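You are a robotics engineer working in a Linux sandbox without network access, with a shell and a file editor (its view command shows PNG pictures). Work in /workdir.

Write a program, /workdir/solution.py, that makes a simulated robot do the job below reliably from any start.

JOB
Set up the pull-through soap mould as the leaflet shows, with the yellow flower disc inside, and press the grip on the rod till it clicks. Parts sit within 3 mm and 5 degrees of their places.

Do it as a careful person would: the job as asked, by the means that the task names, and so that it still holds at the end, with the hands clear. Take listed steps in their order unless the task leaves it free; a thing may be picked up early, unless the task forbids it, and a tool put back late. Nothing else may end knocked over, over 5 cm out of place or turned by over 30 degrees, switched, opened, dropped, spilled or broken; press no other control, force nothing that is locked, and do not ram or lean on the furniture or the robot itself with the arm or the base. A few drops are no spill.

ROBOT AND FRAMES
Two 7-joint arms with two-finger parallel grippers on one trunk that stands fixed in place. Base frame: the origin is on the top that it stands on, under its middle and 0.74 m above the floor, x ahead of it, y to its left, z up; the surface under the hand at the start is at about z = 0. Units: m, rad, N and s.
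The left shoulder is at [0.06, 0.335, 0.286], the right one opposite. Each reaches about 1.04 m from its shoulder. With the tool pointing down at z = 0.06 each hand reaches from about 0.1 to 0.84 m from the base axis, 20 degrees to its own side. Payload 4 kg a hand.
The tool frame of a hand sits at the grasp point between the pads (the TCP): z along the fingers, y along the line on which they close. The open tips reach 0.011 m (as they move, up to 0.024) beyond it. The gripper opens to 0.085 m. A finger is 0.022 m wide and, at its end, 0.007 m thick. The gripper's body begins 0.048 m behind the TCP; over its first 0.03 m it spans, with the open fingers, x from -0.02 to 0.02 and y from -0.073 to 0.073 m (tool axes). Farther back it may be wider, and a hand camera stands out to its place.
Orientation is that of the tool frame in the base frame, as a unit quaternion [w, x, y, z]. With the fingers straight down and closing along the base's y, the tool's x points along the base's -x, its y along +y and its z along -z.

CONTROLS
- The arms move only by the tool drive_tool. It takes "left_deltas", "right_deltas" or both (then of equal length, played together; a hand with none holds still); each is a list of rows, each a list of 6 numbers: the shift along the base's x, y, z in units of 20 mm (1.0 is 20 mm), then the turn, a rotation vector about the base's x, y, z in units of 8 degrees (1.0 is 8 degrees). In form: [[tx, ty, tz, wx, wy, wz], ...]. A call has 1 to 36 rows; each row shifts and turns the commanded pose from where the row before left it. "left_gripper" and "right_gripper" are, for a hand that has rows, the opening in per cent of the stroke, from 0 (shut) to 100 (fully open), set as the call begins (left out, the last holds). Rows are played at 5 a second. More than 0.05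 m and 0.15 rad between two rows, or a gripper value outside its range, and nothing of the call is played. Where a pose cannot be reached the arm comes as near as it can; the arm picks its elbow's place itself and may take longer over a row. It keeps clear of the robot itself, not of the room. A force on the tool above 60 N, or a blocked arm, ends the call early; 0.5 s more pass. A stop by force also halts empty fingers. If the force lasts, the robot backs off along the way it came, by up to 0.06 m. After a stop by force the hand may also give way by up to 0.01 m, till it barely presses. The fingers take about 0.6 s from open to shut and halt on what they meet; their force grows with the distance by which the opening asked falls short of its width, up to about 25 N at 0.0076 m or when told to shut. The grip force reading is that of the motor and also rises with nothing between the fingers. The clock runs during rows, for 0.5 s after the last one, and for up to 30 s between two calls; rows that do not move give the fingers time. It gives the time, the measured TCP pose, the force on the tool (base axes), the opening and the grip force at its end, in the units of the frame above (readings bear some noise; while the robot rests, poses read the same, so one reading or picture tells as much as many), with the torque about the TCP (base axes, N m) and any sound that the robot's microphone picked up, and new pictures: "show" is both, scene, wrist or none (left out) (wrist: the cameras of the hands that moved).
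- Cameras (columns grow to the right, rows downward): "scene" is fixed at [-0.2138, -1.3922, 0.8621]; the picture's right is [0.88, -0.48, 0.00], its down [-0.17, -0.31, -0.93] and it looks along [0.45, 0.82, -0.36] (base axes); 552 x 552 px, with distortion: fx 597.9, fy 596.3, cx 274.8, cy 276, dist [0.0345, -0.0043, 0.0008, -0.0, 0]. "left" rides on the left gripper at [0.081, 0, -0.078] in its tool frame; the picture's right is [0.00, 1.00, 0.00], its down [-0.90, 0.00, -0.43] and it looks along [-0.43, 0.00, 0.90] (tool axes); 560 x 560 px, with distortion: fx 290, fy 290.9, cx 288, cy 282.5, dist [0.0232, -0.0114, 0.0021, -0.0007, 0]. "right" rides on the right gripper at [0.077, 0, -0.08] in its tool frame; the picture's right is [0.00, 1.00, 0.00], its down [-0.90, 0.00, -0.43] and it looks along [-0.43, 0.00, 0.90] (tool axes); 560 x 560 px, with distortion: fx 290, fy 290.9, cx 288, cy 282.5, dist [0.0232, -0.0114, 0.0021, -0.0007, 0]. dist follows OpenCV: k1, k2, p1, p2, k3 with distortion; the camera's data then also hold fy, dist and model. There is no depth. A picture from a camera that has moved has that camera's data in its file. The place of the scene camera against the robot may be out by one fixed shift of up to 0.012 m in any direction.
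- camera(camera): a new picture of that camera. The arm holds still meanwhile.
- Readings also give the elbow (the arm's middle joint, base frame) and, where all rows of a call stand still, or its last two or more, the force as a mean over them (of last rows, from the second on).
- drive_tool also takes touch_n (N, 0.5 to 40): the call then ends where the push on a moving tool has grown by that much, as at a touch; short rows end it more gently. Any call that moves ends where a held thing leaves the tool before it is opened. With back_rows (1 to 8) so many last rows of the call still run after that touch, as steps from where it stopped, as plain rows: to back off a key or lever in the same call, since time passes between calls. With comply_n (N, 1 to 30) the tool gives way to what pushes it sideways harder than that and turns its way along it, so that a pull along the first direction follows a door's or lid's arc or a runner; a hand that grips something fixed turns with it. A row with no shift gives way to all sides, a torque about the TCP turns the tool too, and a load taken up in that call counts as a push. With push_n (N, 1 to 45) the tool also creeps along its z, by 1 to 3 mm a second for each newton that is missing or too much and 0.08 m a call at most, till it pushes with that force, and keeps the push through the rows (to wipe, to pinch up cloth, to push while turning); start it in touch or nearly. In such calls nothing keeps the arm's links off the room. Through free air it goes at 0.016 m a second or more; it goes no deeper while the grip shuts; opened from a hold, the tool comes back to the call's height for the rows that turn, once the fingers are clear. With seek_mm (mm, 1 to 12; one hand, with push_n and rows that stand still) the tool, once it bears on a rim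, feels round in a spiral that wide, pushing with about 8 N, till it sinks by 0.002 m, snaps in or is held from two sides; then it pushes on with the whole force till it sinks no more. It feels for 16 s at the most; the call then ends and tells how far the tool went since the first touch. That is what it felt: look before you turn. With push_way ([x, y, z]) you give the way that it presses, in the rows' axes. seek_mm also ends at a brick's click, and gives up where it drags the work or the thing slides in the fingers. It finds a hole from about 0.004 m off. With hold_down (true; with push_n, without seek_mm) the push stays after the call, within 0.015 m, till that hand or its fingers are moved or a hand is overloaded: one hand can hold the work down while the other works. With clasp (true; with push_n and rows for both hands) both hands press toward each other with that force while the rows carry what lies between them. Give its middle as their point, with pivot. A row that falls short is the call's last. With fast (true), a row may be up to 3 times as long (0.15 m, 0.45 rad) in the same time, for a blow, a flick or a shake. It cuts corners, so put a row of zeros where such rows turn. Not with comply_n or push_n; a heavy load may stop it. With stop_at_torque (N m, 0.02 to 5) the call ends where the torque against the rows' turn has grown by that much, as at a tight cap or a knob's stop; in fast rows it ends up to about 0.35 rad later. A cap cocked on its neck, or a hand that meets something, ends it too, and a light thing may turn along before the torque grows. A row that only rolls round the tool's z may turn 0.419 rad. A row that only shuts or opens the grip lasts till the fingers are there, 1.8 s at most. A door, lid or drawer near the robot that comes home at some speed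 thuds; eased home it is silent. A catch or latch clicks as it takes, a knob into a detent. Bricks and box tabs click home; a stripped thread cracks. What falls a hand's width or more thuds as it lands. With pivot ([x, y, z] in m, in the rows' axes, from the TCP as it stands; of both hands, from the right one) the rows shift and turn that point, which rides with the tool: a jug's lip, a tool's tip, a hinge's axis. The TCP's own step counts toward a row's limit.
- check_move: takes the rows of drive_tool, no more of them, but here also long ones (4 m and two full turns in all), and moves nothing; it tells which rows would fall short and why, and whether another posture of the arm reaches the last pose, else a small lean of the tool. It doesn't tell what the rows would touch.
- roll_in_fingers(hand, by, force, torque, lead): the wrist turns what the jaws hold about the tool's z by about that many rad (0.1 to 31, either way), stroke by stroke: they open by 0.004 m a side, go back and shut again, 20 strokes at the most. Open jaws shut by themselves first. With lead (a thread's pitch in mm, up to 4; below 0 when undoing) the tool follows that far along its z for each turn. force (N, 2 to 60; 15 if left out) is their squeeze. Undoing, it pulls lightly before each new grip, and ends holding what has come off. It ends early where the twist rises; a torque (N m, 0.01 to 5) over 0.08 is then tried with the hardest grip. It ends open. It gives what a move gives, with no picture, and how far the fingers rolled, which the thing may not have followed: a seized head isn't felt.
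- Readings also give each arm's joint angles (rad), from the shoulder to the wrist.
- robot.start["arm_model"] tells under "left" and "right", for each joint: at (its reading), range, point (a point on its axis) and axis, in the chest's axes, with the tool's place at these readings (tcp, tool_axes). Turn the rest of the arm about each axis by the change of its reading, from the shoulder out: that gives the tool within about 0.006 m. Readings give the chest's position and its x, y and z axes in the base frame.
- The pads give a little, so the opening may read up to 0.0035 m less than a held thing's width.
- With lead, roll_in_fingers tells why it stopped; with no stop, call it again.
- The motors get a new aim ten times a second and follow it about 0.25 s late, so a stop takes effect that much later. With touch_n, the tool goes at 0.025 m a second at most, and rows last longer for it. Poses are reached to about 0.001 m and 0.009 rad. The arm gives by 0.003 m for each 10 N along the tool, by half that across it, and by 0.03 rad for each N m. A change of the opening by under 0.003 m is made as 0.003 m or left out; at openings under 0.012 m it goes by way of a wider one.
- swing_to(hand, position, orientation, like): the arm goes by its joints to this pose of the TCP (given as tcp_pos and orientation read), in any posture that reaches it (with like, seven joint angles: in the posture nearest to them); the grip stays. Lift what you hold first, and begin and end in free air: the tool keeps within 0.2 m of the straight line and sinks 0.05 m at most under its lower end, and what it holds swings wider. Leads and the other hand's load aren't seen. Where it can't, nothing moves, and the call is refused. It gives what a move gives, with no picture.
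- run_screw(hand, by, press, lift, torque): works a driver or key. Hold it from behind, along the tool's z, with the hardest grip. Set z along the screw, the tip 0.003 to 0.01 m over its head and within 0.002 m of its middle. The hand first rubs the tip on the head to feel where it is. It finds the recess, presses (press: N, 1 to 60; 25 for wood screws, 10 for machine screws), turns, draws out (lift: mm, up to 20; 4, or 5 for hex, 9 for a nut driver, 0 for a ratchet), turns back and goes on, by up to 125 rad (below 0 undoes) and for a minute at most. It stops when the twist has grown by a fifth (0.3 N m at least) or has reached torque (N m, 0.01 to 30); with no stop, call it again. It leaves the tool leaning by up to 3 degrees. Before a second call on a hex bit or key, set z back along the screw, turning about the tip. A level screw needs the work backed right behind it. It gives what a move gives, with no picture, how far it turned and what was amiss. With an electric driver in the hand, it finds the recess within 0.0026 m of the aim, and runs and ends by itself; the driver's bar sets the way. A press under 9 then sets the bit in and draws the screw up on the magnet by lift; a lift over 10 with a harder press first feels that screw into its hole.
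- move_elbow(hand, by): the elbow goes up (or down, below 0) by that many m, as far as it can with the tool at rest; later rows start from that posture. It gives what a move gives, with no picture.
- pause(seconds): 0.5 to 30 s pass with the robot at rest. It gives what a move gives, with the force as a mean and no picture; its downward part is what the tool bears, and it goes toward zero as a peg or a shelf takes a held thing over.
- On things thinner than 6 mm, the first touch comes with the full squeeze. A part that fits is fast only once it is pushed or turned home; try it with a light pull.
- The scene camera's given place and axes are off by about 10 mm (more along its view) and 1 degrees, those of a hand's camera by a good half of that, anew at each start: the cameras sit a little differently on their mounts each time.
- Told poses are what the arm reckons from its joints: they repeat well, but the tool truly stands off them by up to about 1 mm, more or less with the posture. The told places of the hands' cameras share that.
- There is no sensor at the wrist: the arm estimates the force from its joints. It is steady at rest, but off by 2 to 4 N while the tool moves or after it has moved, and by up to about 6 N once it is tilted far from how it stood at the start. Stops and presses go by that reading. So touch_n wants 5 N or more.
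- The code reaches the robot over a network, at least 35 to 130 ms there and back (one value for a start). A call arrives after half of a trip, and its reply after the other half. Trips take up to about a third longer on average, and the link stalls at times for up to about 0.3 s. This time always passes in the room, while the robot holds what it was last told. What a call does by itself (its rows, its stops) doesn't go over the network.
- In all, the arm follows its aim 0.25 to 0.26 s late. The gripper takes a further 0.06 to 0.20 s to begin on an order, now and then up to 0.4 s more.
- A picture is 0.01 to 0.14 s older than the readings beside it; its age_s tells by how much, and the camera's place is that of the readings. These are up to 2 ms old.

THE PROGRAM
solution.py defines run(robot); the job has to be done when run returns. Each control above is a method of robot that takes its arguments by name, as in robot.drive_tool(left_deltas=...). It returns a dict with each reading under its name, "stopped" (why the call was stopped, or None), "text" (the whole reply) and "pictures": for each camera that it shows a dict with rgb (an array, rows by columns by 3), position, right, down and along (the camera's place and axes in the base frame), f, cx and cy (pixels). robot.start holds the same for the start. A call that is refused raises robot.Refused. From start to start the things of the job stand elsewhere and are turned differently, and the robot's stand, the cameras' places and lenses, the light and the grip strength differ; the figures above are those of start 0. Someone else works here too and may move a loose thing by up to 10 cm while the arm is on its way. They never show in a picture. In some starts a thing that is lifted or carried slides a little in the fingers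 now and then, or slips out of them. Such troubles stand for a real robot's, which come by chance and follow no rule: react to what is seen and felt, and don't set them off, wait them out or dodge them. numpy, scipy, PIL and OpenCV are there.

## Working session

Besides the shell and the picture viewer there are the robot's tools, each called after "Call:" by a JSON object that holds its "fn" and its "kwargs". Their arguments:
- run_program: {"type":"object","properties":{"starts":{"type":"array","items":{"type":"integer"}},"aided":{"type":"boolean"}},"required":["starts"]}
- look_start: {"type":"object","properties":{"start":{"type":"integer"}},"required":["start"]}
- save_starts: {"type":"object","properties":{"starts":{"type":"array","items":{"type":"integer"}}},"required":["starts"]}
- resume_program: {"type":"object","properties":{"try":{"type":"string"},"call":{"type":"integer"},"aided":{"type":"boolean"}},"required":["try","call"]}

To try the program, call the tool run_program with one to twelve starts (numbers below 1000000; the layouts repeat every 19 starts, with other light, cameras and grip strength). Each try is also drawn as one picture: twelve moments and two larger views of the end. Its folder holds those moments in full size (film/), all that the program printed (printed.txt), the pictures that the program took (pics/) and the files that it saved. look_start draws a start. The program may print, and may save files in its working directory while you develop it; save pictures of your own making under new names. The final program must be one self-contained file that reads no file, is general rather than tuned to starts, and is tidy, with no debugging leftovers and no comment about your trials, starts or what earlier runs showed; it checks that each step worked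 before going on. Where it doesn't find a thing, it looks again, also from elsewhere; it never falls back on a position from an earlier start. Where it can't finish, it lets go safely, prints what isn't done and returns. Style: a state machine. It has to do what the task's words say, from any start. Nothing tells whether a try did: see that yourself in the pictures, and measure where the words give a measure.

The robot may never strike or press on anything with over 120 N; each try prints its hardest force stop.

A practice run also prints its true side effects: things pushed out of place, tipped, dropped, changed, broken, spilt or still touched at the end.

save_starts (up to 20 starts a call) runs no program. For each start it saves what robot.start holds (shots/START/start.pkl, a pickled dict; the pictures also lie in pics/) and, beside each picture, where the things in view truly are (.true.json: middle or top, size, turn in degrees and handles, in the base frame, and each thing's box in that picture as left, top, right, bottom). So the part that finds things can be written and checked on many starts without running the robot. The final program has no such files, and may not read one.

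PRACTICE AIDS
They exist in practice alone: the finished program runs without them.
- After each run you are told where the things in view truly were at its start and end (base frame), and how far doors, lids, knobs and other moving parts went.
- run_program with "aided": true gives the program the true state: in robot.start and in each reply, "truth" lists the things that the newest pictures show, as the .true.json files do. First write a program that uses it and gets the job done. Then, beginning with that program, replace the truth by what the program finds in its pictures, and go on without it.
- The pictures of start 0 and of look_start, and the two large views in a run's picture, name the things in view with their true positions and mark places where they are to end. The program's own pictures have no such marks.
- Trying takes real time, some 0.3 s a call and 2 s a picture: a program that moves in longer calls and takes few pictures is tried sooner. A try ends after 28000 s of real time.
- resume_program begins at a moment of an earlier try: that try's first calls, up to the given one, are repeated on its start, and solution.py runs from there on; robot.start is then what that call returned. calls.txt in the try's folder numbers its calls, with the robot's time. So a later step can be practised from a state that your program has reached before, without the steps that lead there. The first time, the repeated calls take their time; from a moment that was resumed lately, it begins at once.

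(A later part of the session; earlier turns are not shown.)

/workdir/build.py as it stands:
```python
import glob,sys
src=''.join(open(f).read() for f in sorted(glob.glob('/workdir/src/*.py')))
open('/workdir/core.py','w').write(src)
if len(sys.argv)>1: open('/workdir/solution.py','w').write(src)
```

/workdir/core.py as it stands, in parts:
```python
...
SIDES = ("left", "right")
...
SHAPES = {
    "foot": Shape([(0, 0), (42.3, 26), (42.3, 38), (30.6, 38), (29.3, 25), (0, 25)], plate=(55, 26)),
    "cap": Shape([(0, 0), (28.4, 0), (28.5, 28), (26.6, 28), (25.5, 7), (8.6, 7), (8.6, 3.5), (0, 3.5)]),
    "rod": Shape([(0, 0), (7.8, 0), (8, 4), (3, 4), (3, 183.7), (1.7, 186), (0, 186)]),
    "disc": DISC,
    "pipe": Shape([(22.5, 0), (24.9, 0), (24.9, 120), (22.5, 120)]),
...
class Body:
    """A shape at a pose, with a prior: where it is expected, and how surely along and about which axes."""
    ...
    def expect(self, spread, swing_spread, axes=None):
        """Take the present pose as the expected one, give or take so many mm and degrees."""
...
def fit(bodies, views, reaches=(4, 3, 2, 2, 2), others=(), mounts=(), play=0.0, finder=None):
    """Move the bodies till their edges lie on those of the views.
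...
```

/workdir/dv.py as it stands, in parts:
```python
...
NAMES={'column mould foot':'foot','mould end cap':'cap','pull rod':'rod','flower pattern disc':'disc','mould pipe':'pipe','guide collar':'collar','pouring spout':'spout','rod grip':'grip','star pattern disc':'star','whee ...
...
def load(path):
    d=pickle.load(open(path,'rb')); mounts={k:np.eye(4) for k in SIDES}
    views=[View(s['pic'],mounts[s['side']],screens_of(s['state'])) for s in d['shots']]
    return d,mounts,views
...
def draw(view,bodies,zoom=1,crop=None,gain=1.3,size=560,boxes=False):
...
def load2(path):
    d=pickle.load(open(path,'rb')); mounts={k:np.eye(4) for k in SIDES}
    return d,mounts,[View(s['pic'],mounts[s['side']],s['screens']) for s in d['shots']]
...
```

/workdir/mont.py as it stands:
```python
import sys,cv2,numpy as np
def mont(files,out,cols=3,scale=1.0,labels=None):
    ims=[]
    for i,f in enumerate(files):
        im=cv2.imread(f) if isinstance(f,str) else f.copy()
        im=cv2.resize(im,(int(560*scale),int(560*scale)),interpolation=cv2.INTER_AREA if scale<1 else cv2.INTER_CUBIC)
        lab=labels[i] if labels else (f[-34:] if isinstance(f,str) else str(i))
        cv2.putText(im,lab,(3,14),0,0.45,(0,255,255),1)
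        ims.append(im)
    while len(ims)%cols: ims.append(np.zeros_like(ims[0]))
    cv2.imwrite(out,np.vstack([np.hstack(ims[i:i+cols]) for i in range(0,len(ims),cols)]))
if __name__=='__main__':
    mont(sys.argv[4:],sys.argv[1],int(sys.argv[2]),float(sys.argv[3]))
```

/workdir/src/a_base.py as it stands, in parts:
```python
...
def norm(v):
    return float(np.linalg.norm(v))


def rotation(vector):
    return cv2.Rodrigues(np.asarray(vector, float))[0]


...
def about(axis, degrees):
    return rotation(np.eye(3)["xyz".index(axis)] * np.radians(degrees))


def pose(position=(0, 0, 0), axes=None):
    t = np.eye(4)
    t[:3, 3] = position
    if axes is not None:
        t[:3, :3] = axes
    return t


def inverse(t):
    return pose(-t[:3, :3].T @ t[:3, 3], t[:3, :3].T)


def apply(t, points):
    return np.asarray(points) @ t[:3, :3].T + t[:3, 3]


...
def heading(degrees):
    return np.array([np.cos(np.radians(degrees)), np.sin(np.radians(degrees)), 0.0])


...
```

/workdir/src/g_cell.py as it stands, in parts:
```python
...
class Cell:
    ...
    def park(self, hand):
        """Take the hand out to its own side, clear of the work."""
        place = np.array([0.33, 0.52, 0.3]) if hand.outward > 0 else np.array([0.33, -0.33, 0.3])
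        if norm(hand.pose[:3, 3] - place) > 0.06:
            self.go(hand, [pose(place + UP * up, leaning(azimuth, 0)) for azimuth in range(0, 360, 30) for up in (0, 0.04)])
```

Call:
{"fn": "run_program", "kwargs": {"starts": [38,39,40,41,42,43,44,45,46,47], "aided": true}}

```text
start 38: the program ran to its end; ended at 44 s after 21 calls; force stops 0; side effects: none; picture: runs/013_start38/film.png
truly, at the start (base frame, m): column mould foot middle [0.231, 0.078, 0.028], turned -116.0 degrees; mould end cap middle [0.393, 0.075, 0.023], turned -171.0 degrees; pull rod middle [0.424, -0.093, 0.032], turned 0.0 degrees; flower pattern disc middle [0.428, 0.384, 0.015], turned -42.0 degrees; mould pipe middle [0.202, 0.25, 0.069], turned 102.0 degrees; guide collar middle [0.23, -0.053, 0.018], turned 87.0 degrees; pouring spout middle [0.334, -0.06, 0.033], turned -29.0 degrees; rod grip middle [0.44, 0.14, 0.022], turned 12.0 degrees; star pattern disc middle [0.285, 0.188, 0.018], turned -90.0 degrees; wheel pattern disc middle [0.285, 0.332, 0.018], turned -90.0 degrees; leaflet middle [0.577, 0.046, 0.133], turned -89.0 degrees; column mould kit board middle [0.33, 0.085, 0.018], turned -90.0 degrees
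truly, at the end (base frame, m): column mould foot middle [0.231, 0.078, 0.028], turned -116.0 degrees; mould end cap middle [0.393, 0.075, 0.023], turned -171.0 degrees; pull rod middle [0.424, -0.093, 0.032], turned 0.0 degrees; flower pattern disc middle [0.428, 0.384, 0.015], turned -42.0 degrees; mould pipe middle [0.202, 0.25, 0.069], turned 102.0 degrees; guide collar middle [0.23, -0.053, 0.018], turned 87.0 degrees; pouring spout middle [0.334, -0.06, 0.033], turned -29.0 degrees; rod grip middle [0.44, 0.14, 0.022], turned 12.0 degrees; wheel pattern disc middle [0.285, 0.332, 0.018], turned -90.0 degrees; star pattern disc middle [0.285, 0.188, 0.018], turned -90.0 degrees

start 39: the program ran to its end; ended at 57 s after 28 calls; force stops 0; side effects: none; picture: runs/013_start39/film.png
truly, at the start (base frame, m): column mould foot middle [0.17, -0.073, 0.027], turned 91.0 degrees; mould end cap middle [0.357, 0.213, 0.023], turned 165.0 degrees; pull rod middle [0.38, -0.039, 0.032], turned 1.0 degrees; flower pattern disc middle [0.282, 0.321, 0.018], turned 2.0 degrees; mould pipe middle [0.382, 0.419, 0.069], turned 94.0 degrees; guide collar middle [0.21, 0.027, 0.018], turned -94.0 degrees; pouring spout middle [0.302, -0.174, 0.019], turned 50.0 degrees; rod grip middle [0.361, 0.118, 0.022], turned -176.0 degrees; leaflet middle [0.53, 0.135, 0.133], turned -90.0 degrees; column mould kit board middle [0.282, 0.137, 0.018], turned -89.0 degrees; star pattern disc middle [0.235, 0.239, 0.018], turned -89.0 degrees; leaflet middle [0.506, 0.135, 0.773], turned 90.0 degrees; wheel pattern disc middle [0.232, 0.383, 0.018], turned -89.0 degrees; leaflet middle [0.506, -0.293, 0.773], turned 90.0 degrees
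truly, at the end (base frame, m): column mould foot middle [0.17, -0.073, 0.027], turned 91.0 degrees; mould end cap middle [0.357, 0.213, 0.023], turned 165.0 degrees; pull rod middle [0.38, -0.039, 0.032], turned 1.0 degrees; flower pattern disc middle [0.282, 0.321, 0.018], turned 2.0 degrees; mould pipe middle [0.382, 0.419, 0.069], turned 94.0 degrees; guide collar middle [0.21, 0.027, 0.018], turned -94.0 degrees; pouring spout middle [0.302, -0.174, 0.019], turned 50.0 degrees; rod grip middle [0.361, 0.118, 0.022], turned -176.0 degrees; wheel pattern disc middle [0.232, 0.383, 0.018], turned -89.0 degrees; star pattern disc middle [0.235, 0.239, 0.018], turned -89.0 degrees

start 40: the program ran to its end; ended at 64 s after 28 calls; force stops 0; side effects: none; picture: runs/013_start40/film.png
truly, at the start (base frame, m): column mould foot middle [0.263, 0.176, 0.028], turned -91.0 degrees; mould end cap middle [0.416, 0.171, 0.023], turned 13.0 degrees; pull rod middle [0.415, -0.004, 0.032], turned -1.0 degrees; flower pattern disc middle [0.219, 0.302, 0.018], turned -177.0 degrees; mould pipe middle [0.382, 0.462, 0.069], turned 72.0 degrees; guide collar middle [0.207, -0.05, 0.018], turned 54.0 degrees; pouring spout middle [0.202, 0.072, 0.033], turned 77.0 degrees; rod grip middle [0.429, 0.264, 0.022], turned -163.0 degrees; wheel pattern disc middle [0.28, 0.423, 0.018], turned -91.0 degrees; leaflet middle [0.584, 0.163, 0.133], turned -90.0 degrees; column mould kit board middle [0.323, 0.175, 0.018], turned -91.0 degrees; star pattern disc middle [0.279, 0.279, 0.018], turned -91.0 degrees
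truly, at the end (base frame, m): column mould foot middle [0.263, 0.176, 0.028], turned -91.0 degrees; mould end cap middle [0.416, 0.171, 0.023], turned 13.0 degrees; pull rod middle [0.415, -0.004, 0.032], turned -1.0 degrees; flower pattern disc middle [0.219, 0.302, 0.018], turned -177.0 degrees; mould pipe middle [0.382, 0.462, 0.069], turned 72.0 degrees; guide collar middle [0.207, -0.05, 0.018], turned 54.0 degrees; pouring spout middle [0.202, 0.072, 0.033], turned 77.0 degrees; rod grip middle [0.429, 0.264, 0.022], turned -163.0 degrees; wheel pattern disc middle [0.28, 0.423, 0.018], turned -91.0 degrees; star pattern disc middle [0.279, 0.279, 0.018], turned -91.0 degrees

start 41: the program ran to its end; ended at 44 s after 22 calls; force stops 0; side effects: none; picture: runs/013_start41/film.png
truly, at the start (base frame, m): column mould foot middle [0.269, 0.063, 0.028], turned -91.0 degrees; mould end cap middle [0.357, 0.163, 0.023], turned 174.0 degrees; pull rod middle [0.42, -0.117, 0.032], turned -1.0 degrees; flower pattern disc middle [0.306, -0.053, 0.018], turned 37.0 degrees; mould pipe middle [0.505, 0.412, 0.025], turned -38.0 degrees; guide collar middle [0.353, -0.179, 0.018], turned 44.0 degrees; pouring spout middle [0.203, -0.122, 0.033], turned -174.0 degrees; rod grip middle [0.414, 0.049, 0.022], turned 174.0 degrees; wheel pattern disc middle [0.288, 0.31, 0.018], turned -91.0 degrees; leaflet middle [0.58, 0.085, 0.133], turned -90.0 degrees; star pattern disc middle [0.285, 0.166, 0.018], turned -91.0 degrees; column mould kit board middle [0.329, 0.063, 0.018], turned -91.0 degrees; leaflet middle [0.556, 0.085, 0.773], turned 90.0 degrees
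truly, at the end (base frame, m): column mould foot middle [0.269, 0.063, 0.028], turned -91.0 degrees; mould end cap middle [0.357, 0.163, 0.023], turned 174.0 degrees; pull rod middle [0.42, -0.117, 0.032], turned -1.0 degrees; flower pattern disc middle [0.306, -0.053, 0.018], turned 37.0 degrees; mould pipe middle [0.505, 0.412, 0.025], turned -38.0 degrees; guide collar middle [0.353, -0.179, 0.018], turned 44.0 degrees; pouring spout middle [0.203, -0.122, 0.033], turned -174.0 degrees; rod grip middle [0.414, 0.049, 0.022], turned 174.0 degrees; wheel pattern disc middle [0.288, 0.31, 0.018], turned -91.0 degrees

start 42: the program crashed; ended at 2 s after 2 calls; force stops 0; side effects: none; picture: runs/013_start42/film.png
truly, at the start (base frame, m): column mould foot middle [0.22, 0.085, 0.028], turned -90.0 degrees; mould end cap middle [0.347, 0.055, 0.023], turned -169.0 degrees; pull rod middle [0.374, -0.093, 0.032], turned 0.0 degrees; flower pattern disc middle [0.203, 0.262, 0.018], turned -112.0 degrees; mould pipe middle [0.37, 0.347, 0.069], turned -99.0 degrees; guide collar middle [0.292, -0.095, 0.018], turned 144.0 degrees; pouring spout middle [0.112, -0.038, 0.018], turned -63.0 degrees; rod grip middle [0.349, 0.132, 0.022], turned 49.0 degrees; leaflet middle [0.524, 0.081, 0.133], turned -89.0 degrees; column mould kit board middle [0.28, 0.085, 0.018], turned -90.0 degrees; star pattern disc middle [0.235, 0.188, 0.018], turned -90.0 degrees; wheel pattern disc middle [0.235, 0.332, 0.018], turned -90.0 degrees; leaflet middle [0.506, 0.513, 0.773], turned 90.0 degrees
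truly, at the end (base frame, m): column mould foot middle [0.22, 0.085, 0.028], turned -90.0 degrees; mould end cap middle [0.347, 0.055, 0.023], turned -169.0 degrees; pull rod middle [0.374, -0.093, 0.032], turned 0.0 degrees; flower pattern disc middle [0.203, 0.262, 0.018], turned -112.0 degrees; mould pipe middle [0.37, 0.347, 0.069], turned -99.0 degrees; guide collar middle [0.292, -0.095, 0.018], turned 144.0 degrees; pouring spout middle [0.112, -0.038, 0.018], turned -63.0 degrees; rod grip middle [0.349, 0.132, 0.022], turned 49.0 degrees; column mould kit board middle [0.28, 0.085, 0.018], turned -90.0 degrees; leaflet middle [0.524, 0.081, 0.133], turned -89.0 degrees; star pattern disc middle [0.235, 0.188, 0.018], turned -90.0 degrees; wheel pattern disc middle [0.235, 0.332, 0.018], turned -90.0 degrees
Traceback (most recent call last):
  File "solution.py", line 15, in run
    C.park(C.hands[1])
    ~~~~~~^^^^^^^^^^^^
  File "/workdir/core.py", line 880, in park
    self.go(hand, [pose(place + UP * up, leaning(azimuth, 0)) for azimuth in range(0, 360, 30) for up in (0, 0.04)])
    ~~~~~~~^^^^^^^^^^^^^^^^^^^^^^^^^^^^^^^^^^^^^^^^^^^^^^^^^^^^^^^^^^^^^^^^^^^^^^^^^^^^^^^^^^^^^^^^^^^^^^^^^^^^^^^^^
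  File "/workdir/core.py", line 874, in go
    return self.travel(hand, space.options(poses[:, None], hand.posture, penalty))
           ~~~~~~~~~~~^^^^^^^^^^^^^^^^^^^^^^^^^^^^^^^^^^^^^^^^^^^^^^^^^^^^^^^^^^^^
  File "/workdir/core.py", line 867, in travel
    raise Trouble(f"there is no free way for the {hand.side} arm")
core.Trouble: there is no free way for the right arm

start 43: the program ran to its end; ended at 41 s after 21 calls; force stops 0; side effects: none; picture: runs/013_start43/film.png
truly, at the start (base frame, m): column mould foot middle [0.27, 0.085, 0.028], turned -90.0 degrees; mould end cap middle [0.36, -0.05, 0.023], turned -52.0 degrees; pull rod middle [0.424, -0.093, 0.032], turned 0.0 degrees; flower pattern disc middle [0.428, 0.364, 0.018], turned -159.0 degrees; mould pipe middle [0.353, 0.307, 0.069], turned 63.0 degrees; guide collar middle [0.203, -0.021, 0.018], turned 3.0 degrees; pouring spout middle [0.362, -0.158, 0.033], turned 78.0 degrees; rod grip middle [0.448, 0.107, 0.022], turned 45.0 degrees; leaflet middle [0.578, 0.084, 0.133], turned -90.0 degrees; star pattern disc middle [0.285, 0.188, 0.018], turned -90.0 degrees; wheel pattern disc middle [0.285, 0.332, 0.018], turned -90.0 degrees; column mould kit board middle [0.33, 0.085, 0.018], turned -90.0 degrees; leaflet middle [0.556, 0.085, 0.773], turned 90.0 degrees
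truly, at the end (base frame, m): column mould foot middle [0.27, 0.085, 0.028], turned -90.0 degrees; mould end cap middle [0.36, -0.05, 0.023], turned -52.0 degrees; pull rod middle [0.424, -0.093, 0.032], turned 0.0 degrees; flower pattern disc middle [0.428, 0.364, 0.018], turned -159.0 degrees; mould pipe middle [0.353, 0.307, 0.069], turned 63.0 degrees; guide collar middle [0.203, -0.021, 0.018], turned 3.0 degrees; pouring spout middle [0.362, -0.158, 0.033], turned 78.0 degrees; rod grip middle [0.448, 0.107, 0.022], turned 45.0 degrees; wheel pattern disc middle [0.285, 0.332, 0.018], turned -90.0 degrees; star pattern disc middle [0.285, 0.188, 0.018], turned -90.0 degrees

start 44: the program ran to its end; ended at 42 s after 21 calls; force stops 0; side effects: none; picture: runs/013_start44/film.png
truly, at the start (base frame, m): column mould foot middle [0.269, 0.071, 0.028], turned -90.0 degrees; mould end cap middle [0.401, 0.208, 0.023], turned -143.0 degrees; pull rod middle [0.424, -0.106, 0.032], turned 0.0 degrees; flower pattern disc middle [0.2, 0.282, 0.018], turned 12.0 degrees; mould pipe middle [0.371, 0.313, 0.069], turned 61.0 degrees; guide collar middle [0.224, -0.034, 0.018], turned 112.0 degrees; pouring spout middle [0.356, -0.158, 0.033], turned 7.0 degrees; rod grip middle [0.354, -0.017, 0.022], turned 89.0 degrees; star pattern disc middle [0.283, 0.174, 0.018], turned -90.0 degrees; column mould kit board middle [0.329, 0.071, 0.018], turned -90.0 degrees; leaflet middle [0.58, 0.085, 0.133], turned -90.0 degrees; wheel pattern disc middle [0.283, 0.318, 0.018], turned -90.0 degrees; leaflet middle [0.556, 0.085, 0.773], turned 90.0 degrees
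truly, at the end (base frame, m): column mould foot middle [0.269, 0.071, 0.028], turned -90.0 degrees; mould end cap middle [0.401, 0.208, 0.023], turned -143.0 degrees; pull rod middle [0.424, -0.106, 0.032], turned 0.0 degrees; flower pattern disc middle [0.2, 0.282, 0.018], turned 12.0 degrees; mould pipe middle [0.371, 0.313, 0.069], turned 61.0 degrees; guide collar middle [0.224, -0.034, 0.018], turned 112.0 degrees; pouring spout middle [0.356, -0.158, 0.033], turned 7.0 degrees; rod grip middle [0.354, -0.017, 0.022], turned 89.0 degrees; wheel pattern disc middle [0.283, 0.318, 0.018], turned -90.0 degrees

start 45: the program ran to its end; ended at 41 s after 21 calls; force stops 0; side effects: none; picture: runs/013_start45/film.png
truly, at the start (base frame, m): column mould foot middle [0.27, 0.135, 0.028], turned -90.0 degrees; mould end cap middle [0.378, 0.182, 0.023], turned 180.0 degrees; pull rod middle [0.424, -0.043, 0.032], turned 0.0 degrees; flower pattern disc middle [0.219, 0.281, 0.018], turned 100.0 degrees; mould pipe middle [0.361, 0.371, 0.069], turned -109.0 degrees; guide collar middle [0.201, 0.018, 0.018], turned -70.0 degrees; pouring spout middle [0.312, -0.132, 0.033], turned 104.0 degrees; rod grip middle [0.371, 0.099, 0.022], turned 149.0 degrees; star pattern disc middle [0.285, 0.238, 0.018], turned -90.0 degrees; wheel pattern disc middle [0.285, 0.382, 0.018], turned -90.0 degrees; leaflet middle [0.58, 0.135, 0.133], turned -90.0 degrees; column mould kit board middle [0.33, 0.135, 0.018], turned -90.0 degrees; leaflet middle [0.556, 0.135, 0.773], turned 90.0 degrees
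truly, at the end (base frame, m): column mould foot middle [0.27, 0.135, 0.028], turned -90.0 degrees; mould end cap middle [0.378, 0.182, 0.023], turned 180.0 degrees; pull rod middle [0.424, -0.043, 0.032], turned 0.0 degrees; flower pattern disc middle [0.219, 0.281, 0.018], turned 100.0 degrees; mould pipe middle [0.361, 0.371, 0.069], turned -109.0 degrees; guide collar middle [0.201, 0.018, 0.018], turned -70.0 degrees; pouring spout middle [0.312, -0.132, 0.033], turned 104.0 degrees; rod grip middle [0.371, 0.099, 0.022], turned 149.0 degrees; wheel pattern disc middle [0.285, 0.382, 0.018], turned -90.0 degrees; star pattern disc middle [0.285, 0.238, 0.018], turned -90.0 degrees

start 46: the program ran to its end; ended at 41 s after 21 calls; force stops 0; side effects: none; picture: runs/013_start46/film.png
truly, at the start (base frame, m): column mould foot middle [0.211, 0.061, 0.027], turned -102.0 degrees; mould end cap middle [0.389, 0.265, 0.023], turned 69.0 degrees; pull rod middle [0.42, -0.064, 0.032], turned 0.0 degrees; flower pattern disc middle [0.191, 0.285, 0.017], turned -115.0 degrees; mould pipe middle [0.477, 0.485, 0.025], turned -24.0 degrees; guide collar middle [0.356, -0.157, 0.018], turned 177.0 degrees; pouring spout middle [0.206, -0.066, 0.033], turned -147.0 degrees; rod grip middle [0.397, 0.126, 0.022], turned 120.0 degrees; column mould kit board middle [0.325, 0.114, 0.018], turned -90.0 degrees; star pattern disc middle [0.28, 0.217, 0.018], turned -90.0 degrees; leaflet middle [0.573, 0.12, 0.133], turned -89.0 degrees; wheel pattern disc middle [0.279, 0.361, 0.018], turned -90.0 degrees
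truly, at the end (base frame, m): column mould foot middle [0.211, 0.061, 0.027], turned -102.0 degrees; mould end cap middle [0.389, 0.265, 0.023], turned 69.0 degrees; pull rod middle [0.42, -0.064, 0.032], turned 0.0 degrees; flower pattern disc middle [0.191, 0.285, 0.017], turned -115.0 degrees; mould pipe middle [0.477, 0.485, 0.025], turned -24.0 degrees; guide collar middle [0.356, -0.157, 0.018], turned 177.0 degrees; pouring spout middle [0.206, -0.066, 0.033], turned -147.0 degrees; rod grip middle [0.397, 0.126, 0.022], turned 120.0 degrees; wheel pattern disc middle [0.279, 0.361, 0.018], turned -90.0 degrees; star pattern disc middle [0.28, 0.217, 0.018], turned -90.0 degrees

start 47: the program ran to its end; ended at 45 s after 23 calls; force stops 0; side effects: none; picture: runs/013_start47/film.png
truly, at the start (base frame, m): column mould foot middle [0.233, 0.085, 0.028], turned -177.0 degrees; mould end cap middle [0.41, 0.218, 0.023], turned 75.0 degrees; pull rod middle [0.421, -0.099, 0.032], turned 0.0 degrees; flower pattern disc middle [0.333, -0.063, 0.018], turned -31.0 degrees; mould pipe middle [0.364, 0.339, 0.069], turned -25.0 degrees; guide collar middle [0.202, -0.063, 0.018], turned -95.0 degrees; pouring spout middle [0.366, -0.201, 0.033], turned 85.0 degrees; rod grip middle [0.366, 0.057, 0.022], turned -55.0 degrees; leaflet middle [0.581, 0.067, 0.133], turned -91.0 degrees; wheel pattern disc middle [0.278, 0.325, 0.018], turned -90.0 degrees; star pattern disc middle [0.279, 0.181, 0.018], turned -90.0 degrees; column mould kit board middle [0.325, 0.078, 0.018], turned -90.0 degrees; leaflet middle [0.556, 0.085, 0.773], turned 90.0 degrees
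truly, at the end (base frame, m): column mould foot middle [0.233, 0.085, 0.028], turned -177.0 degrees; mould end cap middle [0.41, 0.218, 0.023], turned 75.0 degrees; pull rod middle [0.421, -0.099, 0.032], turned 0.0 degrees; flower pattern disc middle [0.333, -0.063, 0.018], turned -31.0 degrees; mould pipe middle [0.364, 0.339, 0.069], turned -25.0 degrees; guide collar middle [0.202, -0.063, 0.018], turned -95.0 degrees; pouring spout middle [0.366, -0.201, 0.033], turned 85.0 degrees; rod grip middle [0.366, 0.057, 0.022], turned -55.0 degrees; wheel pattern disc middle [0.278, 0.325, 0.018], turned -90.0 degrees; star pattern disc middle [0.279, 0.181, 0.018], turned -90.0 degrees
```

```bash
cd /workdir && sed -i 's/place = np.array(\[0.33, 0.52, 0.3\]) if hand.outward > 0 else np.array(\[0.33, -0.33, 0.3\])/place = np.array([0.27, 0.1 + 0.41 * hand.outward, 0.28])/' src/g_cell.py && python3 build.py && cat runs/013*/printed.txt | grep -v "^ *File\|^ *[~^]" | head -20
```

```text
Traceback (most recent call last):
core.Trouble: there is no free way for the right arm
```

Call:
{"fn": "run_program", "kwargs": {"starts": [42,48,49,50,51,52,53,54,55,56], "aided": true}}

```text
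start 42: the program ran to its end; ended at 45 s after 23 calls; force stops 0; side effects: none; picture: runs/014_start42/film.png
truly, at the start (base frame, m): column mould foot middle [0.22, 0.085, 0.028], turned -90.0 degrees; mould end cap middle [0.347, 0.055, 0.023], turned -169.0 degrees; pull rod middle [0.374, -0.093, 0.032], turned 0.0 degrees; flower pattern disc middle [0.203, 0.262, 0.018], turned -112.0 degrees; mould pipe middle [0.37, 0.347, 0.069], turned -99.0 degrees; guide collar middle [0.292, -0.095, 0.018], turned 144.0 degrees; pouring spout middle [0.112, -0.038, 0.018], turned -63.0 degrees; rod grip middle [0.349, 0.132, 0.022], turned 49.0 degrees; leaflet middle [0.524, 0.081, 0.133], turned -89.0 degrees; column mould kit board middle [0.28, 0.085, 0.018], turned -90.0 degrees; star pattern disc middle [0.235, 0.188, 0.018], turned -90.0 degrees; wheel pattern disc middle [0.235, 0.332, 0.018], turned -90.0 degrees; leaflet middle [0.506, 0.513, 0.773], turned 90.0 degrees
truly, at the end (base frame, m): column mould foot middle [0.22, 0.085, 0.028], turned -90.0 degrees; mould end cap middle [0.347, 0.055, 0.023], turned -169.0 degrees; pull rod middle [0.374, -0.093, 0.032], turned 0.0 degrees; flower pattern disc middle [0.203, 0.262, 0.018], turned -112.0 degrees; mould pipe middle [0.37, 0.347, 0.069], turned -99.0 degrees; guide collar middle [0.292, -0.095, 0.018], turned 144.0 degrees; pouring spout middle [0.112, -0.038, 0.018], turned -63.0 degrees; rod grip middle [0.349, 0.132, 0.022], turned 49.0 degrees; wheel pattern disc middle [0.235, 0.332, 0.018], turned -90.0 degrees; star pattern disc middle [0.235, 0.188, 0.018], turned -90.0 degrees

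start 48: the program ran to its end; ended at 43 s after 21 calls; force stops 0; side effects: none; picture: runs/014_start48/film.png
truly, at the start (base frame, m): column mould foot middle [0.32, 0.07, 0.028], turned 20.0 degrees; mould end cap middle [0.373, 0.189, 0.023], turned -89.0 degrees; pull rod middle [0.422, -0.103, 0.032], turned 1.0 degrees; flower pattern disc middle [0.438, 0.333, 0.018], turned -108.0 degrees; mould pipe middle [0.342, 0.358, 0.069], turned 112.0 degrees; guide collar middle [0.189, 0.036, 0.016], turned -64.0 degrees; pouring spout middle [0.209, -0.099, 0.033], turned -98.0 degrees; rod grip middle [0.355, -0.128, 0.022], turned -68.0 degrees; leaflet middle [0.58, 0.085, 0.133], turned -90.0 degrees; star pattern disc middle [0.278, 0.176, 0.018], turned -89.0 degrees; wheel pattern disc middle [0.276, 0.32, 0.018], turned -89.0 degrees; column mould kit board middle [0.325, 0.073, 0.018], turned -89.0 degrees
truly, at the end (base frame, m): column mould foot middle [0.32, 0.07, 0.028], turned 20.0 degrees; mould end cap middle [0.373, 0.189, 0.023], turned -89.0 degrees; pull rod middle [0.422, -0.103, 0.032], turned 1.0 degrees; flower pattern disc middle [0.438, 0.333, 0.018], turned -108.0 degrees; mould pipe middle [0.342, 0.358, 0.069], turned 112.0 degrees; guide collar middle [0.189, 0.036, 0.016], turned -64.0 degrees; pouring spout middle [0.209, -0.099, 0.033], turned -98.0 degrees; rod grip middle [0.355, -0.128, 0.022], turned -68.0 degrees; wheel pattern disc middle [0.276, 0.32, 0.018], turned -89.0 degrees; star pattern disc middle [0.278, 0.176, 0.018], turned -89.0 degrees

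start 49: the program ran to its end; ended at 43 s after 21 calls; force stops 0; side effects: none; picture: runs/014_start49/film.png
truly, at the start (base frame, m): column mould foot middle [0.312, 0.065, 0.028], turned 72.0 degrees; mould end cap middle [0.394, 0.24, 0.023], turned 99.0 degrees; pull rod middle [0.424, -0.093, 0.032], turned 0.0 degrees; flower pattern disc middle [0.465, 0.353, 0.016], turned 150.0 degrees; mould pipe middle [0.358, 0.33, 0.069], turned 61.0 degrees; guide collar middle [0.259, -0.062, 0.018], turned 95.0 degrees; pouring spout middle [0.345, -0.156, 0.033], turned -113.0 degrees; rod grip middle [0.352, 0.171, 0.022], turned 134.0 degrees; star pattern disc middle [0.285, 0.188, 0.018], turned -90.0 degrees; wheel pattern disc middle [0.285, 0.332, 0.018], turned -90.0 degrees; leaflet middle [0.582, 0.063, 0.133], turned -92.0 degrees; column mould kit board middle [0.33, 0.085, 0.018], turned -90.0 degrees
truly, at the end (base frame, m): column mould foot middle [0.312, 0.065, 0.028], turned 72.0 degrees; mould end cap middle [0.394, 0.24, 0.023], turned 99.0 degrees; pull rod middle [0.424, -0.093, 0.032], turned 0.0 degrees; flower pattern disc middle [0.465, 0.353, 0.016], turned 150.0 degrees; mould pipe middle [0.358, 0.33, 0.069], turned 61.0 degrees; guide collar middle [0.259, -0.062, 0.018], turned 95.0 degrees; pouring spout middle [0.345, -0.156, 0.033], turned -113.0 degrees; rod grip middle [0.352, 0.171, 0.022], turned 134.0 degrees; wheel pattern disc middle [0.285, 0.332, 0.018], turned -90.0 degrees; star pattern disc middle [0.285, 0.188, 0.018], turned -90.0 degrees

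start 50: the program ran to its end; ended at 47 s after 24 calls; force stops 0; side effects: none; picture: runs/014_start50/film.png
truly, at the start (base frame, m): column mould foot middle [0.145, 0.081, 0.026], turned 155.0 degrees; mould end cap middle [0.371, 0.126, 0.023], turned -4.0 degrees; pull rod middle [0.374, -0.093, 0.032], turned 0.0 degrees; flower pattern disc middle [0.258, 0.253, 0.018], turned 178.0 degrees; mould pipe middle [0.161, 0.288, 0.069], turned 166.0 degrees; guide collar middle [0.24, -0.04, 0.018], turned -90.0 degrees; pouring spout middle [0.186, -0.134, 0.033], turned 116.0 degrees; rod grip middle [0.295, -0.013, 0.022], turned 97.0 degrees; star pattern disc middle [0.235, 0.188, 0.018], turned -90.0 degrees; wheel pattern disc middle [0.235, 0.332, 0.018], turned -90.0 degrees; leaflet middle [0.53, 0.085, 0.133], turned -90.0 degrees; column mould kit board middle [0.28, 0.085, 0.018], turned -90.0 degrees
truly, at the end (base frame, m): column mould foot middle [0.145, 0.081, 0.026], turned 155.0 degrees; mould end cap middle [0.371, 0.126, 0.023], turned -4.0 degrees; pull rod middle [0.374, -0.093, 0.032], turned 0.0 degrees; flower pattern disc middle [0.258, 0.253, 0.018], turned 178.0 degrees; mould pipe middle [0.161, 0.288, 0.069], turned 166.0 degrees; guide collar middle [0.24, -0.04, 0.018], turned -90.0 degrees; pouring spout middle [0.186, -0.134, 0.033], turned 116.0 degrees; rod grip middle [0.295, -0.013, 0.022], turned 97.0 degrees; wheel pattern disc middle [0.235, 0.332, 0.018], turned -90.0 degrees; star pattern disc middle [0.235, 0.188, 0.018], turned -90.0 degrees

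start 51: the program ran to its end; ended at 54 s after 21 calls; force stops 0; side effects: none; picture: runs/014_start51/film.png
truly, at the start (base frame, m): column mould foot middle [0.216, 0.118, 0.027], turned 1.0 degrees; mould end cap middle [0.371, 0.085, 0.023], turned 83.0 degrees; pull rod middle [0.429, -0.041, 0.032], turned 2.0 degrees; flower pattern disc middle [0.442, 0.411, 0.018], turned 162.0 degrees; mould pipe middle [0.359, 0.402, 0.069], turned -48.0 degrees; guide collar middle [0.26, 0.001, 0.018], turned -14.0 degrees; pouring spout middle [0.322, -0.149, 0.033], turned -41.0 degrees; rod grip middle [0.358, 0.161, 0.022], turned 31.0 degrees; leaflet middle [0.58, 0.135, 0.133], turned -90.0 degrees; wheel pattern disc middle [0.278, 0.38, 0.018], turned -88.0 degrees; star pattern disc middle [0.282, 0.236, 0.018], turned -88.0 degrees; column mould kit board middle [0.33, 0.134, 0.018], turned -88.0 degrees
truly, at the end (base frame, m): column mould foot middle [0.216, 0.118, 0.027], turned 1.0 degrees; mould end cap middle [0.371, 0.085, 0.023], turned 83.0 degrees; pull rod middle [0.429, -0.041, 0.032], turned 2.0 degrees; flower pattern disc middle [0.442, 0.411, 0.018], turned 162.0 degrees; mould pipe middle [0.359, 0.402, 0.069], turned -48.0 degrees; guide collar middle [0.26, 0.001, 0.018], turned -14.0 degrees; pouring spout middle [0.322, -0.149, 0.033], turned -41.0 degrees; rod grip middle [0.358, 0.161, 0.022], turned 31.0 degrees; wheel pattern disc middle [0.278, 0.38, 0.018], turned -88.0 degrees; star pattern disc middle [0.282, 0.236, 0.018], turned -88.0 degrees

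start 52: the program ran to its end; ended at 52 s after 28 calls; force stops 0; side effects: none; picture: runs/014_start52/film.png
truly, at the start (base frame, m): column mould foot middle [0.323, 0.167, 0.028], turned 71.0 degrees; mould end cap middle [0.378, 0.314, 0.023], turned 135.0 degrees; pull rod middle [0.418, -0.006, 0.032], turned 0.0 degrees; flower pattern disc middle [0.234, 0.344, 0.018], turned -121.0 degrees; mould pipe middle [0.362, 0.44, 0.069], turned -128.0 degrees; guide collar middle [0.199, -0.003, 0.018], turned 7.0 degrees; pouring spout middle [0.273, -0.086, 0.033], turned -79.0 degrees; rod grip middle [0.432, 0.172, 0.022], turned 136.0 degrees; wheel pattern disc middle [0.275, 0.418, 0.018], turned -90.0 degrees; star pattern disc middle [0.276, 0.274, 0.018], turned -90.0 degrees; leaflet middle [0.58, 0.17, 0.133], turned -91.0 degrees; column mould kit board middle [0.322, 0.171, 0.018], turned -90.0 degrees
truly, at the end (base frame, m): column mould foot middle [0.323, 0.167, 0.028], turned 71.0 degrees; mould end cap middle [0.378, 0.314, 0.023], turned 135.0 degrees; pull rod middle [0.418, -0.006, 0.032], turned 0.0 degrees; flower pattern disc middle [0.234, 0.344, 0.018], turned -121.0 degrees; mould pipe middle [0.362, 0.44, 0.069], turned -128.0 degrees; guide collar middle [0.199, -0.003, 0.018], turned 7.0 degrees; pouring spout middle [0.273, -0.086, 0.033], turned -79.0 degrees; rod grip middle [0.432, 0.172, 0.022], turned 136.0 degrees; wheel pattern disc middle [0.275, 0.418, 0.018], turned -90.0 degrees; star pattern disc middle [0.276, 0.274, 0.018], turned -90.0 degrees

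start 53: the program ran to its end; ended at 56 s after 25 calls; force stops 0; side effects: none; picture: runs/014_start53/film.png
truly, at the start (base frame, m): column mould foot middle [0.212, 0.136, 0.028], turned -91.0 degrees; mould end cap middle [0.352, 0.267, 0.023], turned -71.0 degrees; pull rod middle [0.364, -0.044, 0.032], turned -1.0 degrees; flower pattern disc middle [0.139, 0.318, 0.016], turned -93.0 degrees; mould pipe middle [0.453, 0.474, 0.025], turned -41.0 degrees; guide collar middle [0.202, -0.02, 0.018], turned 169.0 degrees; pouring spout middle [0.243, -0.12, 0.033], turned 1.0 degrees; rod grip middle [0.315, 0.117, 0.022], turned 95.0 degrees; leaflet middle [0.535, 0.118, 0.133], turned -90.0 degrees; column mould kit board middle [0.272, 0.135, 0.018], turned -91.0 degrees; wheel pattern disc middle [0.231, 0.383, 0.018], turned -91.0 degrees; star pattern disc middle [0.229, 0.239, 0.018], turned -91.0 degrees; leaflet middle [0.506, 0.135, 0.773], turned 90.0 degrees
truly, at the end (base frame, m): column mould foot middle [0.212, 0.136, 0.028], turned -91.0 degrees; mould end cap middle [0.352, 0.267, 0.023], turned -71.0 degrees; pull rod middle [0.364, -0.044, 0.032], turned -1.0 degrees; flower pattern disc middle [0.139, 0.318, 0.016], turned -93.0 degrees; mould pipe middle [0.453, 0.474, 0.025], turned -41.0 degrees; guide collar middle [0.202, -0.02, 0.018], turned 169.0 degrees; pouring spout middle [0.243, -0.12, 0.033], turned 1.0 degrees; rod grip middle [0.315, 0.117, 0.022], turned 95.0 degrees; wheel pattern disc middle [0.231, 0.383, 0.018], turned -91.0 degrees; star pattern disc middle [0.229, 0.239, 0.018], turned -91.0 degrees

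start 54: the program ran to its end; ended at 45 s after 24 calls; force stops 0; side effects: none; picture: runs/014_start54/film.png
truly, at the start (base frame, m): column mould foot middle [0.301, 0.151, 0.028], turned -20.0 degrees; mould end cap middle [0.403, 0.298, 0.023], turned 96.0 degrees; pull rod middle [0.387, -0.019, 0.032], turned -4.0 degrees; flower pattern disc middle [0.191, 0.297, 0.018], turned 104.0 degrees; mould pipe middle [0.348, 0.418, 0.069], turned -19.0 degrees; guide collar middle [0.256, 0.043, 0.018], turned -94.0 degrees; pouring spout middle [0.197, -0.067, 0.033], turned -152.0 degrees; rod grip middle [0.413, 0.185, 0.022], turned -48.0 degrees; leaflet middle [0.573, 0.159, 0.133], turned -89.0 degrees; wheel pattern disc middle [0.276, 0.414, 0.018], turned -94.0 degrees; column mould kit board middle [0.305, 0.165, 0.018], turned -94.0 degrees; star pattern disc middle [0.266, 0.271, 0.018], turned -94.0 degrees; leaflet middle [0.556, 0.185, 0.773], turned 90.0 degrees
truly, at the end (base frame, m): column mould foot middle [0.301, 0.151, 0.028], turned -20.0 degrees; mould end cap middle [0.403, 0.298, 0.023], turned 96.0 degrees; pull rod middle [0.387, -0.019, 0.032], turned -4.0 degrees; flower pattern disc middle [0.191, 0.297, 0.018], turned 104.0 degrees; mould pipe middle [0.348, 0.418, 0.069], turned -19.0 degrees; guide collar middle [0.256, 0.043, 0.018], turned -94.0 degrees; pouring spout middle [0.197, -0.067, 0.033], turned -152.0 degrees; rod grip middle [0.413, 0.185, 0.022], turned -48.0 degrees; wheel pattern disc middle [0.276, 0.414, 0.018], turned -94.0 degrees; star pattern disc middle [0.266, 0.271, 0.018], turned -94.0 degrees

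start 55: the program ran to its end; ended at 41 s after 21 calls; force stops 0; side effects: none; picture: runs/014_start55/film.png
truly, at the start (base frame, m): column mould foot middle [0.274, 0.083, 0.028], turned -89.0 degrees; mould end cap middle [0.418, 0.169, 0.023], turned -172.0 degrees; pull rod middle [0.43, -0.093, 0.032], turned 1.0 degrees; flower pattern disc middle [0.197, 0.288, 0.016], turned 65.0 degrees; mould pipe middle [0.413, 0.331, 0.069], turned 151.0 degrees; guide collar middle [0.222, -0.105, 0.018], turned 83.0 degrees; pouring spout middle [0.374, -0.237, 0.018], turned 14.0 degrees; rod grip middle [0.439, 0.071, 0.022], turned 159.0 degrees; star pattern disc middle [0.288, 0.186, 0.018], turned -89.0 degrees; leaflet middle [0.58, 0.085, 0.133], turned -90.0 degrees; column mould kit board middle [0.334, 0.084, 0.018], turned -89.0 degrees; wheel pattern disc middle [0.286, 0.33, 0.018], turned -89.0 degrees; leaflet middle [0.556, 0.085, 0.773], turned 90.0 degrees
truly, at the end (base frame, m): column mould foot middle [0.274, 0.083, 0.028], turned -89.0 degrees; mould end cap middle [0.418, 0.169, 0.023], turned -172.0 degrees; pull rod middle [0.43, -0.093, 0.032], turned 1.0 degrees; flower pattern disc middle [0.197, 0.288, 0.016], turned 65.0 degrees; mould pipe middle [0.413, 0.331, 0.069], turned 151.0 degrees; guide collar middle [0.222, -0.105, 0.018], turned 83.0 degrees; pouring spout middle [0.374, -0.237, 0.018], turned 14.0 degrees; rod grip middle [0.439, 0.071, 0.022], turned 159.0 degrees; wheel pattern disc middle [0.286, 0.33, 0.018], turned -89.0 degrees; star pattern disc middle [0.288, 0.186, 0.018], turned -89.0 degrees

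start 56: the program ran to its end; ended at 57 s after 24 calls; force stops 0; side effects: none; picture: runs/014_start56/film.png
truly, at the start (base frame, m): column mould foot middle [0.208, 0.189, 0.026], turned -89.0 degrees; mould end cap middle [0.411, 0.256, 0.023], turned -140.0 degrees; pull rod middle [0.424, 0.007, 0.032], turned 0.0 degrees; flower pattern disc middle [0.276, 0.071, 0.018], turned -16.0 degrees; mould pipe middle [0.366, 0.471, 0.069], turned 38.0 degrees; guide collar middle [0.276, -0.101, 0.018], turned -131.0 degrees; pouring spout middle [0.37, -0.042, 0.033], turned -82.0 degrees; rod grip middle [0.364, 0.148, 0.022], turned 170.0 degrees; wheel pattern disc middle [0.285, 0.432, 0.018], turned -90.0 degrees; leaflet middle [0.578, 0.174, 0.133], turned -89.0 degrees; column mould kit board middle [0.33, 0.185, 0.018], turned -90.0 degrees; star pattern disc middle [0.285, 0.288, 0.018], turned -90.0 degrees
truly, at the end (base frame, m): column mould foot middle [0.208, 0.189, 0.026], turned -89.0 degrees; mould end cap middle [0.411, 0.256, 0.023], turned -140.0 degrees; pull rod middle [0.424, 0.007, 0.032], turned 0.0 degrees; flower pattern disc middle [0.276, 0.071, 0.018], turned -16.0 degrees; mould pipe middle [0.366, 0.471, 0.069], turned 38.0 degrees; guide collar middle [0.276, -0.101, 0.018], turned -131.0 degrees; pouring spout middle [0.37, -0.042, 0.033], turned -82.0 degrees; rod grip middle [0.364, 0.148, 0.022], turned 170.0 degrees; wheel pattern disc middle [0.285, 0.432, 0.018], turned -90.0 degrees; star pattern disc middle [0.285, 0.288, 0.018], turned -90.0 degrees
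```

```bash
cd /workdir && cat > t6.py <<'E'
# reference poses (from truth + fit) and colour samples for every survey
from dv import *
import glob,sys
def tr_bodies(truth):
    B={}
    for t in truth:
        n=NAMES.get(t['name'])
        if not n: continue
        c=np.array(t['centre']); H=SHAPES[n].height
        if n=='rod': Rs=[about('z',t['yaw'])@about('x',90)]
        elif t['tilt']<1: Rs=[about('z',t['yaw'])]
        else: Rs=[rotation(heading(a)*np.radians(t['tilt']))@about('z',t['yaw']) for a in range(0,360,20)]
        B[n]=[Body(n,pose(c-R[:,2]*H/2,R),(0.7,0.7,0.7),(.3,.3,1) if len(Rs)==1 else (10,10,10)) for R in Rs]
    return B
def reference(path):
    d,mounts,views=load2(path)
    B=tr_bodies(d['truth']); sure=[b[0] for b in B.values() if len(b)==1]
    fit(sure,views,(12,10,8,6,5,4,3,2,2),mounts=list(mounts.values()))
    out={}
    for n,c in B.items():
        if len(c)>1:
            for b in c: fit([b],views[2:],(3,),others=sure)
            c=sorted(c,key=lambda b:-b.support)[:3]
            for b in c: fit([b],views[2:],(3,3,2,2),others=sure)
        out[n]=max(c,key=lambda b:b.support)
    bd=[t for t in d['truth'] if 'board' in t['name']][0]
    board=pose(np.array(bd['centre'])*[1,1,0],about('z',bd['yaw']+90))
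    out['ring']=Body('ring',board@pose((-0.021,-0.221,0.009)),(5,5,.3),(.1,.1,1))
    fit([out['ring']],views,(5,4,3,2),others=list(out.values()))
    for b in out.values(): b.expect((30,30,30),(30,30,30))
    fit(list(out.values()),views,(2,2,2),mounts=list(mounts.values()))
    lf=[t for t in d['truth'] if t['name']=='leaflet'][0]
    leaflet=pose(np.array(lf['centre'])*[1,1,0],about('z',lf['yaw']+90))@pose((-0.0965,0,0))
    return dict(path=path,mounts=mounts,poses={n:b.pose for n,b in out.items()},support={n:b.support for n,b in out.items()},board=board,leaflet=leaflet)
if __name__=='__main__':
    from multiprocessing import Pool
    files=sorted(glob.glob('runs/01[34]_*/data.pkl'),key=lambda f:int(f.split('start')[1].split('/')[0]))
    refs=Pool(2).map(reference,files); pickle.dump(refs,open('refs.pkl','wb'))
    for r in refs:
        print(r['path'][5:16],' '.join('%s %.2f'%(n,s) for n,s in sorted(r['support'].items())),np.round(apply(inverse(r['board']),r['poses']['ring'][:3,3])*1000,1),[np.round(norm(m[:3,3])*1000) for m in r['mounts'].values()])
E
export OMP_NUM_THREADS=1 OPENBLAS_NUM_THREADS=1; time python3 t6.py
```

```text
013_start38 cap 0.65 collar 0.69 disc 0.65 foot 0.73 grip 0.76 pipe 0.73 ring 0.69 rod 0.58 spout 0.60 star 0.72 wheel 0.73 [ -21.6 -220.     9.4] [np.float64(9.0), np.float64(6.0)]
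013_start39 cap 0.70 collar 0.78 disc 0.78 foot 0.79 grip 0.83 pipe 0.78 ring 0.83 rod 0.47 spout 0.72 star 0.77 wheel 0.76 [ -18.8 -220.1    9.8] [np.float64(5.0), np.float64(3.0)]
013_start40 cap 0.71 collar 0.79 disc 0.74 foot 0.75 grip 0.80 pipe 0.79 ring 0.78 rod 0.55 spout 0.69 star 0.73 wheel 0.72 [ -19.  -219.4    9.5] [np.float64(7.0), np.float64(8.0)]
013_start41 cap 0.72 collar 0.79 disc 0.79 foot 0.78 grip 0.85 pipe 0.68 ring 0.80 rod 0.47 spout 0.76 star 0.72 wheel 0.75 [ -20.6 -221.8   10.4] [np.float64(6.0), np.float64(4.0)]
014_start42 cap 0.77 collar 0.82 disc 0.78 foot 0.77 grip 0.86 pipe 0.77 ring 0.83 rod 0.54 spout 0.72 star 0.78 wheel 0.79 [ -20.  -219.9    9. ] [np.float64(16.0), np.float64(6.0)]
013_start43 cap 0.73 collar 0.85 disc 0.75 foot 0.77 grip 0.81 pipe 0.85 ring 0.82 rod 0.56 spout 0.72 star 0.77 wheel 0.75 [ -19.  -220.2    8.7] [np.float64(7.0), np.float64(3.0)]
013_start44 cap 0.75 collar 0.82 disc 0.77 foot 0.78 grip 0.85 pipe 0.83 ring 0.83 rod 0.54 spout 0.74 star 0.78 wheel 0.75 [ -18.1 -219.7    9. ] [np.float64(3.0), np.float64(6.0)]
013_start45 cap 0.72 collar 0.84 disc 0.76 foot 0.79 grip 0.85 pipe 0.83 ring 0.83 rod 0.52 spout 0.73 star 0.77 wheel 0.77 [ -20.5 -219.5    8.1] [np.float64(5.0), np.float64(4.0)]
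013_start46 cap 0.73 collar 0.82 disc 0.62 foot 0.73 grip 0.80 pipe 0.69 ring 0.79 rod 0.49 spout 0.75 star 0.73 wheel 0.74 [ -18.7 -220.3    9. ] [np.float64(6.0), np.float64(5.0)]
013_start47 cap 0.72 collar 0.84 disc 0.80 foot 0.80 grip 0.85 pipe 0.82 ring 0.81 rod 0.49 spout 0.74 star 0.76 wheel 0.77 [ -18.5 -220.6    9.8] [np.float64(4.0), np.float64(1.0)]
014_start48 cap 0.64 collar 0.68 disc 0.76 foot 0.64 grip 0.60 pipe 0.79 ring 0.68 rod 0.48 spout 0.64 star 0.65 wheel 0.76 [ -19.9 -220.2    9.4] [np.float64(7.0), np.float64(13.0)]
014_start49 cap 0.60 collar 0.62 disc 0.66 foot 0.60 grip 0.69 pipe 0.78 ring 0.51 rod 0.39 spout 0.44 star 0.68 wheel 0.76 [ -20.1 -219.9    8.5] [np.float64(6.0), np.float64(13.0)]
014_start50 cap 0.68 collar 0.80 disc 0.73 foot 0.75 grip 0.83 pipe 0.75 ring 0.80 rod 0.54 spout 0.76 star 0.71 wheel 0.74 [ -20.3 -220.1    9. ] [np.float64(8.0), np.float64(18.0)]
014_start51 cap 0.75 collar 0.82 disc 0.76 foot 0.78 grip 0.84 pipe 0.81 ring 0.80 rod 0.47 spout 0.74 star 0.76 wheel 0.73 [ -20.7 -220.     9.8] [np.float64(8.0), np.float64(10.0)]
014_start52 cap 0.60 collar 0.67 disc 0.63 foot 0.63 grip 0.75 pipe 0.67 ring 0.72 rod 0.51 spout 0.64 star 0.63 wheel 0.68 [ -18.  -220.     9.8] [np.float64(3.0), np.float64(10.0)]
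014_start53 cap 0.72 collar 0.80 disc 0.64 foot 0.76 grip 0.80 pipe 0.69 ring 0.77 rod 0.50 spout 0.73 star 0.73 wheel 0.72 [ -20.2 -219.5    7.8] [np.float64(8.0), np.float64(8.0)]
014_start54 cap 0.64 collar 0.72 disc 0.72 foot 0.76 grip 0.81 pipe 0.45 ring 0.76 rod 0.54 spout 0.64 star 0.72 wheel 0.69 [ -19.6 -219.7    8.7] [np.float64(8.0), np.float64(9.0)]
014_start55 cap 0.73 collar 0.82 disc 0.70 foot 0.77 grip 0.83 pipe 0.79 ring 0.81 rod 0.58 spout 0.78 star 0.78 wheel 0.74 [ -21.  -219.7    9.2] [np.float64(6.0), np.float64(6.0)]
014_start56 cap 0.73 collar 0.87 disc 0.78 foot 0.75 grip 0.84 pipe 0.79 ring 0.80 rod 0.50 spout 0.75 star 0.76 wheel 0.76 [ -21.  -219.     8.9] [np.float64(4.0), np.float64(9.0)]
real	0m25.513s
user	0m47.430s
sys	0m0.317s
```

```bash
cd /workdir && cat >> dv.py <<'E'
def loadref(r):
    d,mounts,views=load2(r['path'])
    for k in SIDES: mounts[k][:]=r['mounts'][k]
    return d,mounts,views,{n:Body(n,p) for n,p in r['poses'].items()}
E
python3 - <<'E'
from dv import *
refs=pickle.load(open('refs.pkl','rb')); ims=[]
for i,js in ((16,(2,3,4,5)),(11,(6,7,8,9))):
    d,m,views,B=loadref(refs[i]); print(B['pipe'].tilt,B['pipe'].place,[t for t in d['truth'] if 'pipe' in t['name']])
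    for j in js: ims.append(draw(views[j],list(B.values()),2.2,B['pipe' if i==16 else 'spout'].middle))
mont(ims,'v/a.png',4,0.85)
E
```

```text
1.3541466998780267 [0.348702   0.41905324 0.00776592] [{'name': 'mould pipe', 'centre': [0.348, 0.418, 0.069], 'size': [0.05, 0.05, 0.12], 'yaw': -19.0, 'tilt': 0, 'foot_top_z': [0.009, 0.129]}]
0.11818844064075665 [0.35794495 0.33041335 0.00903038] [{'name': 'mould pipe', 'centre': [0.358, 0.33, 0.069], 'size': [0.05, 0.05, 0.12], 'yaw': 61.0, 'tilt': 0, 'foot_top_z': [0.009, 0.129]}]
```

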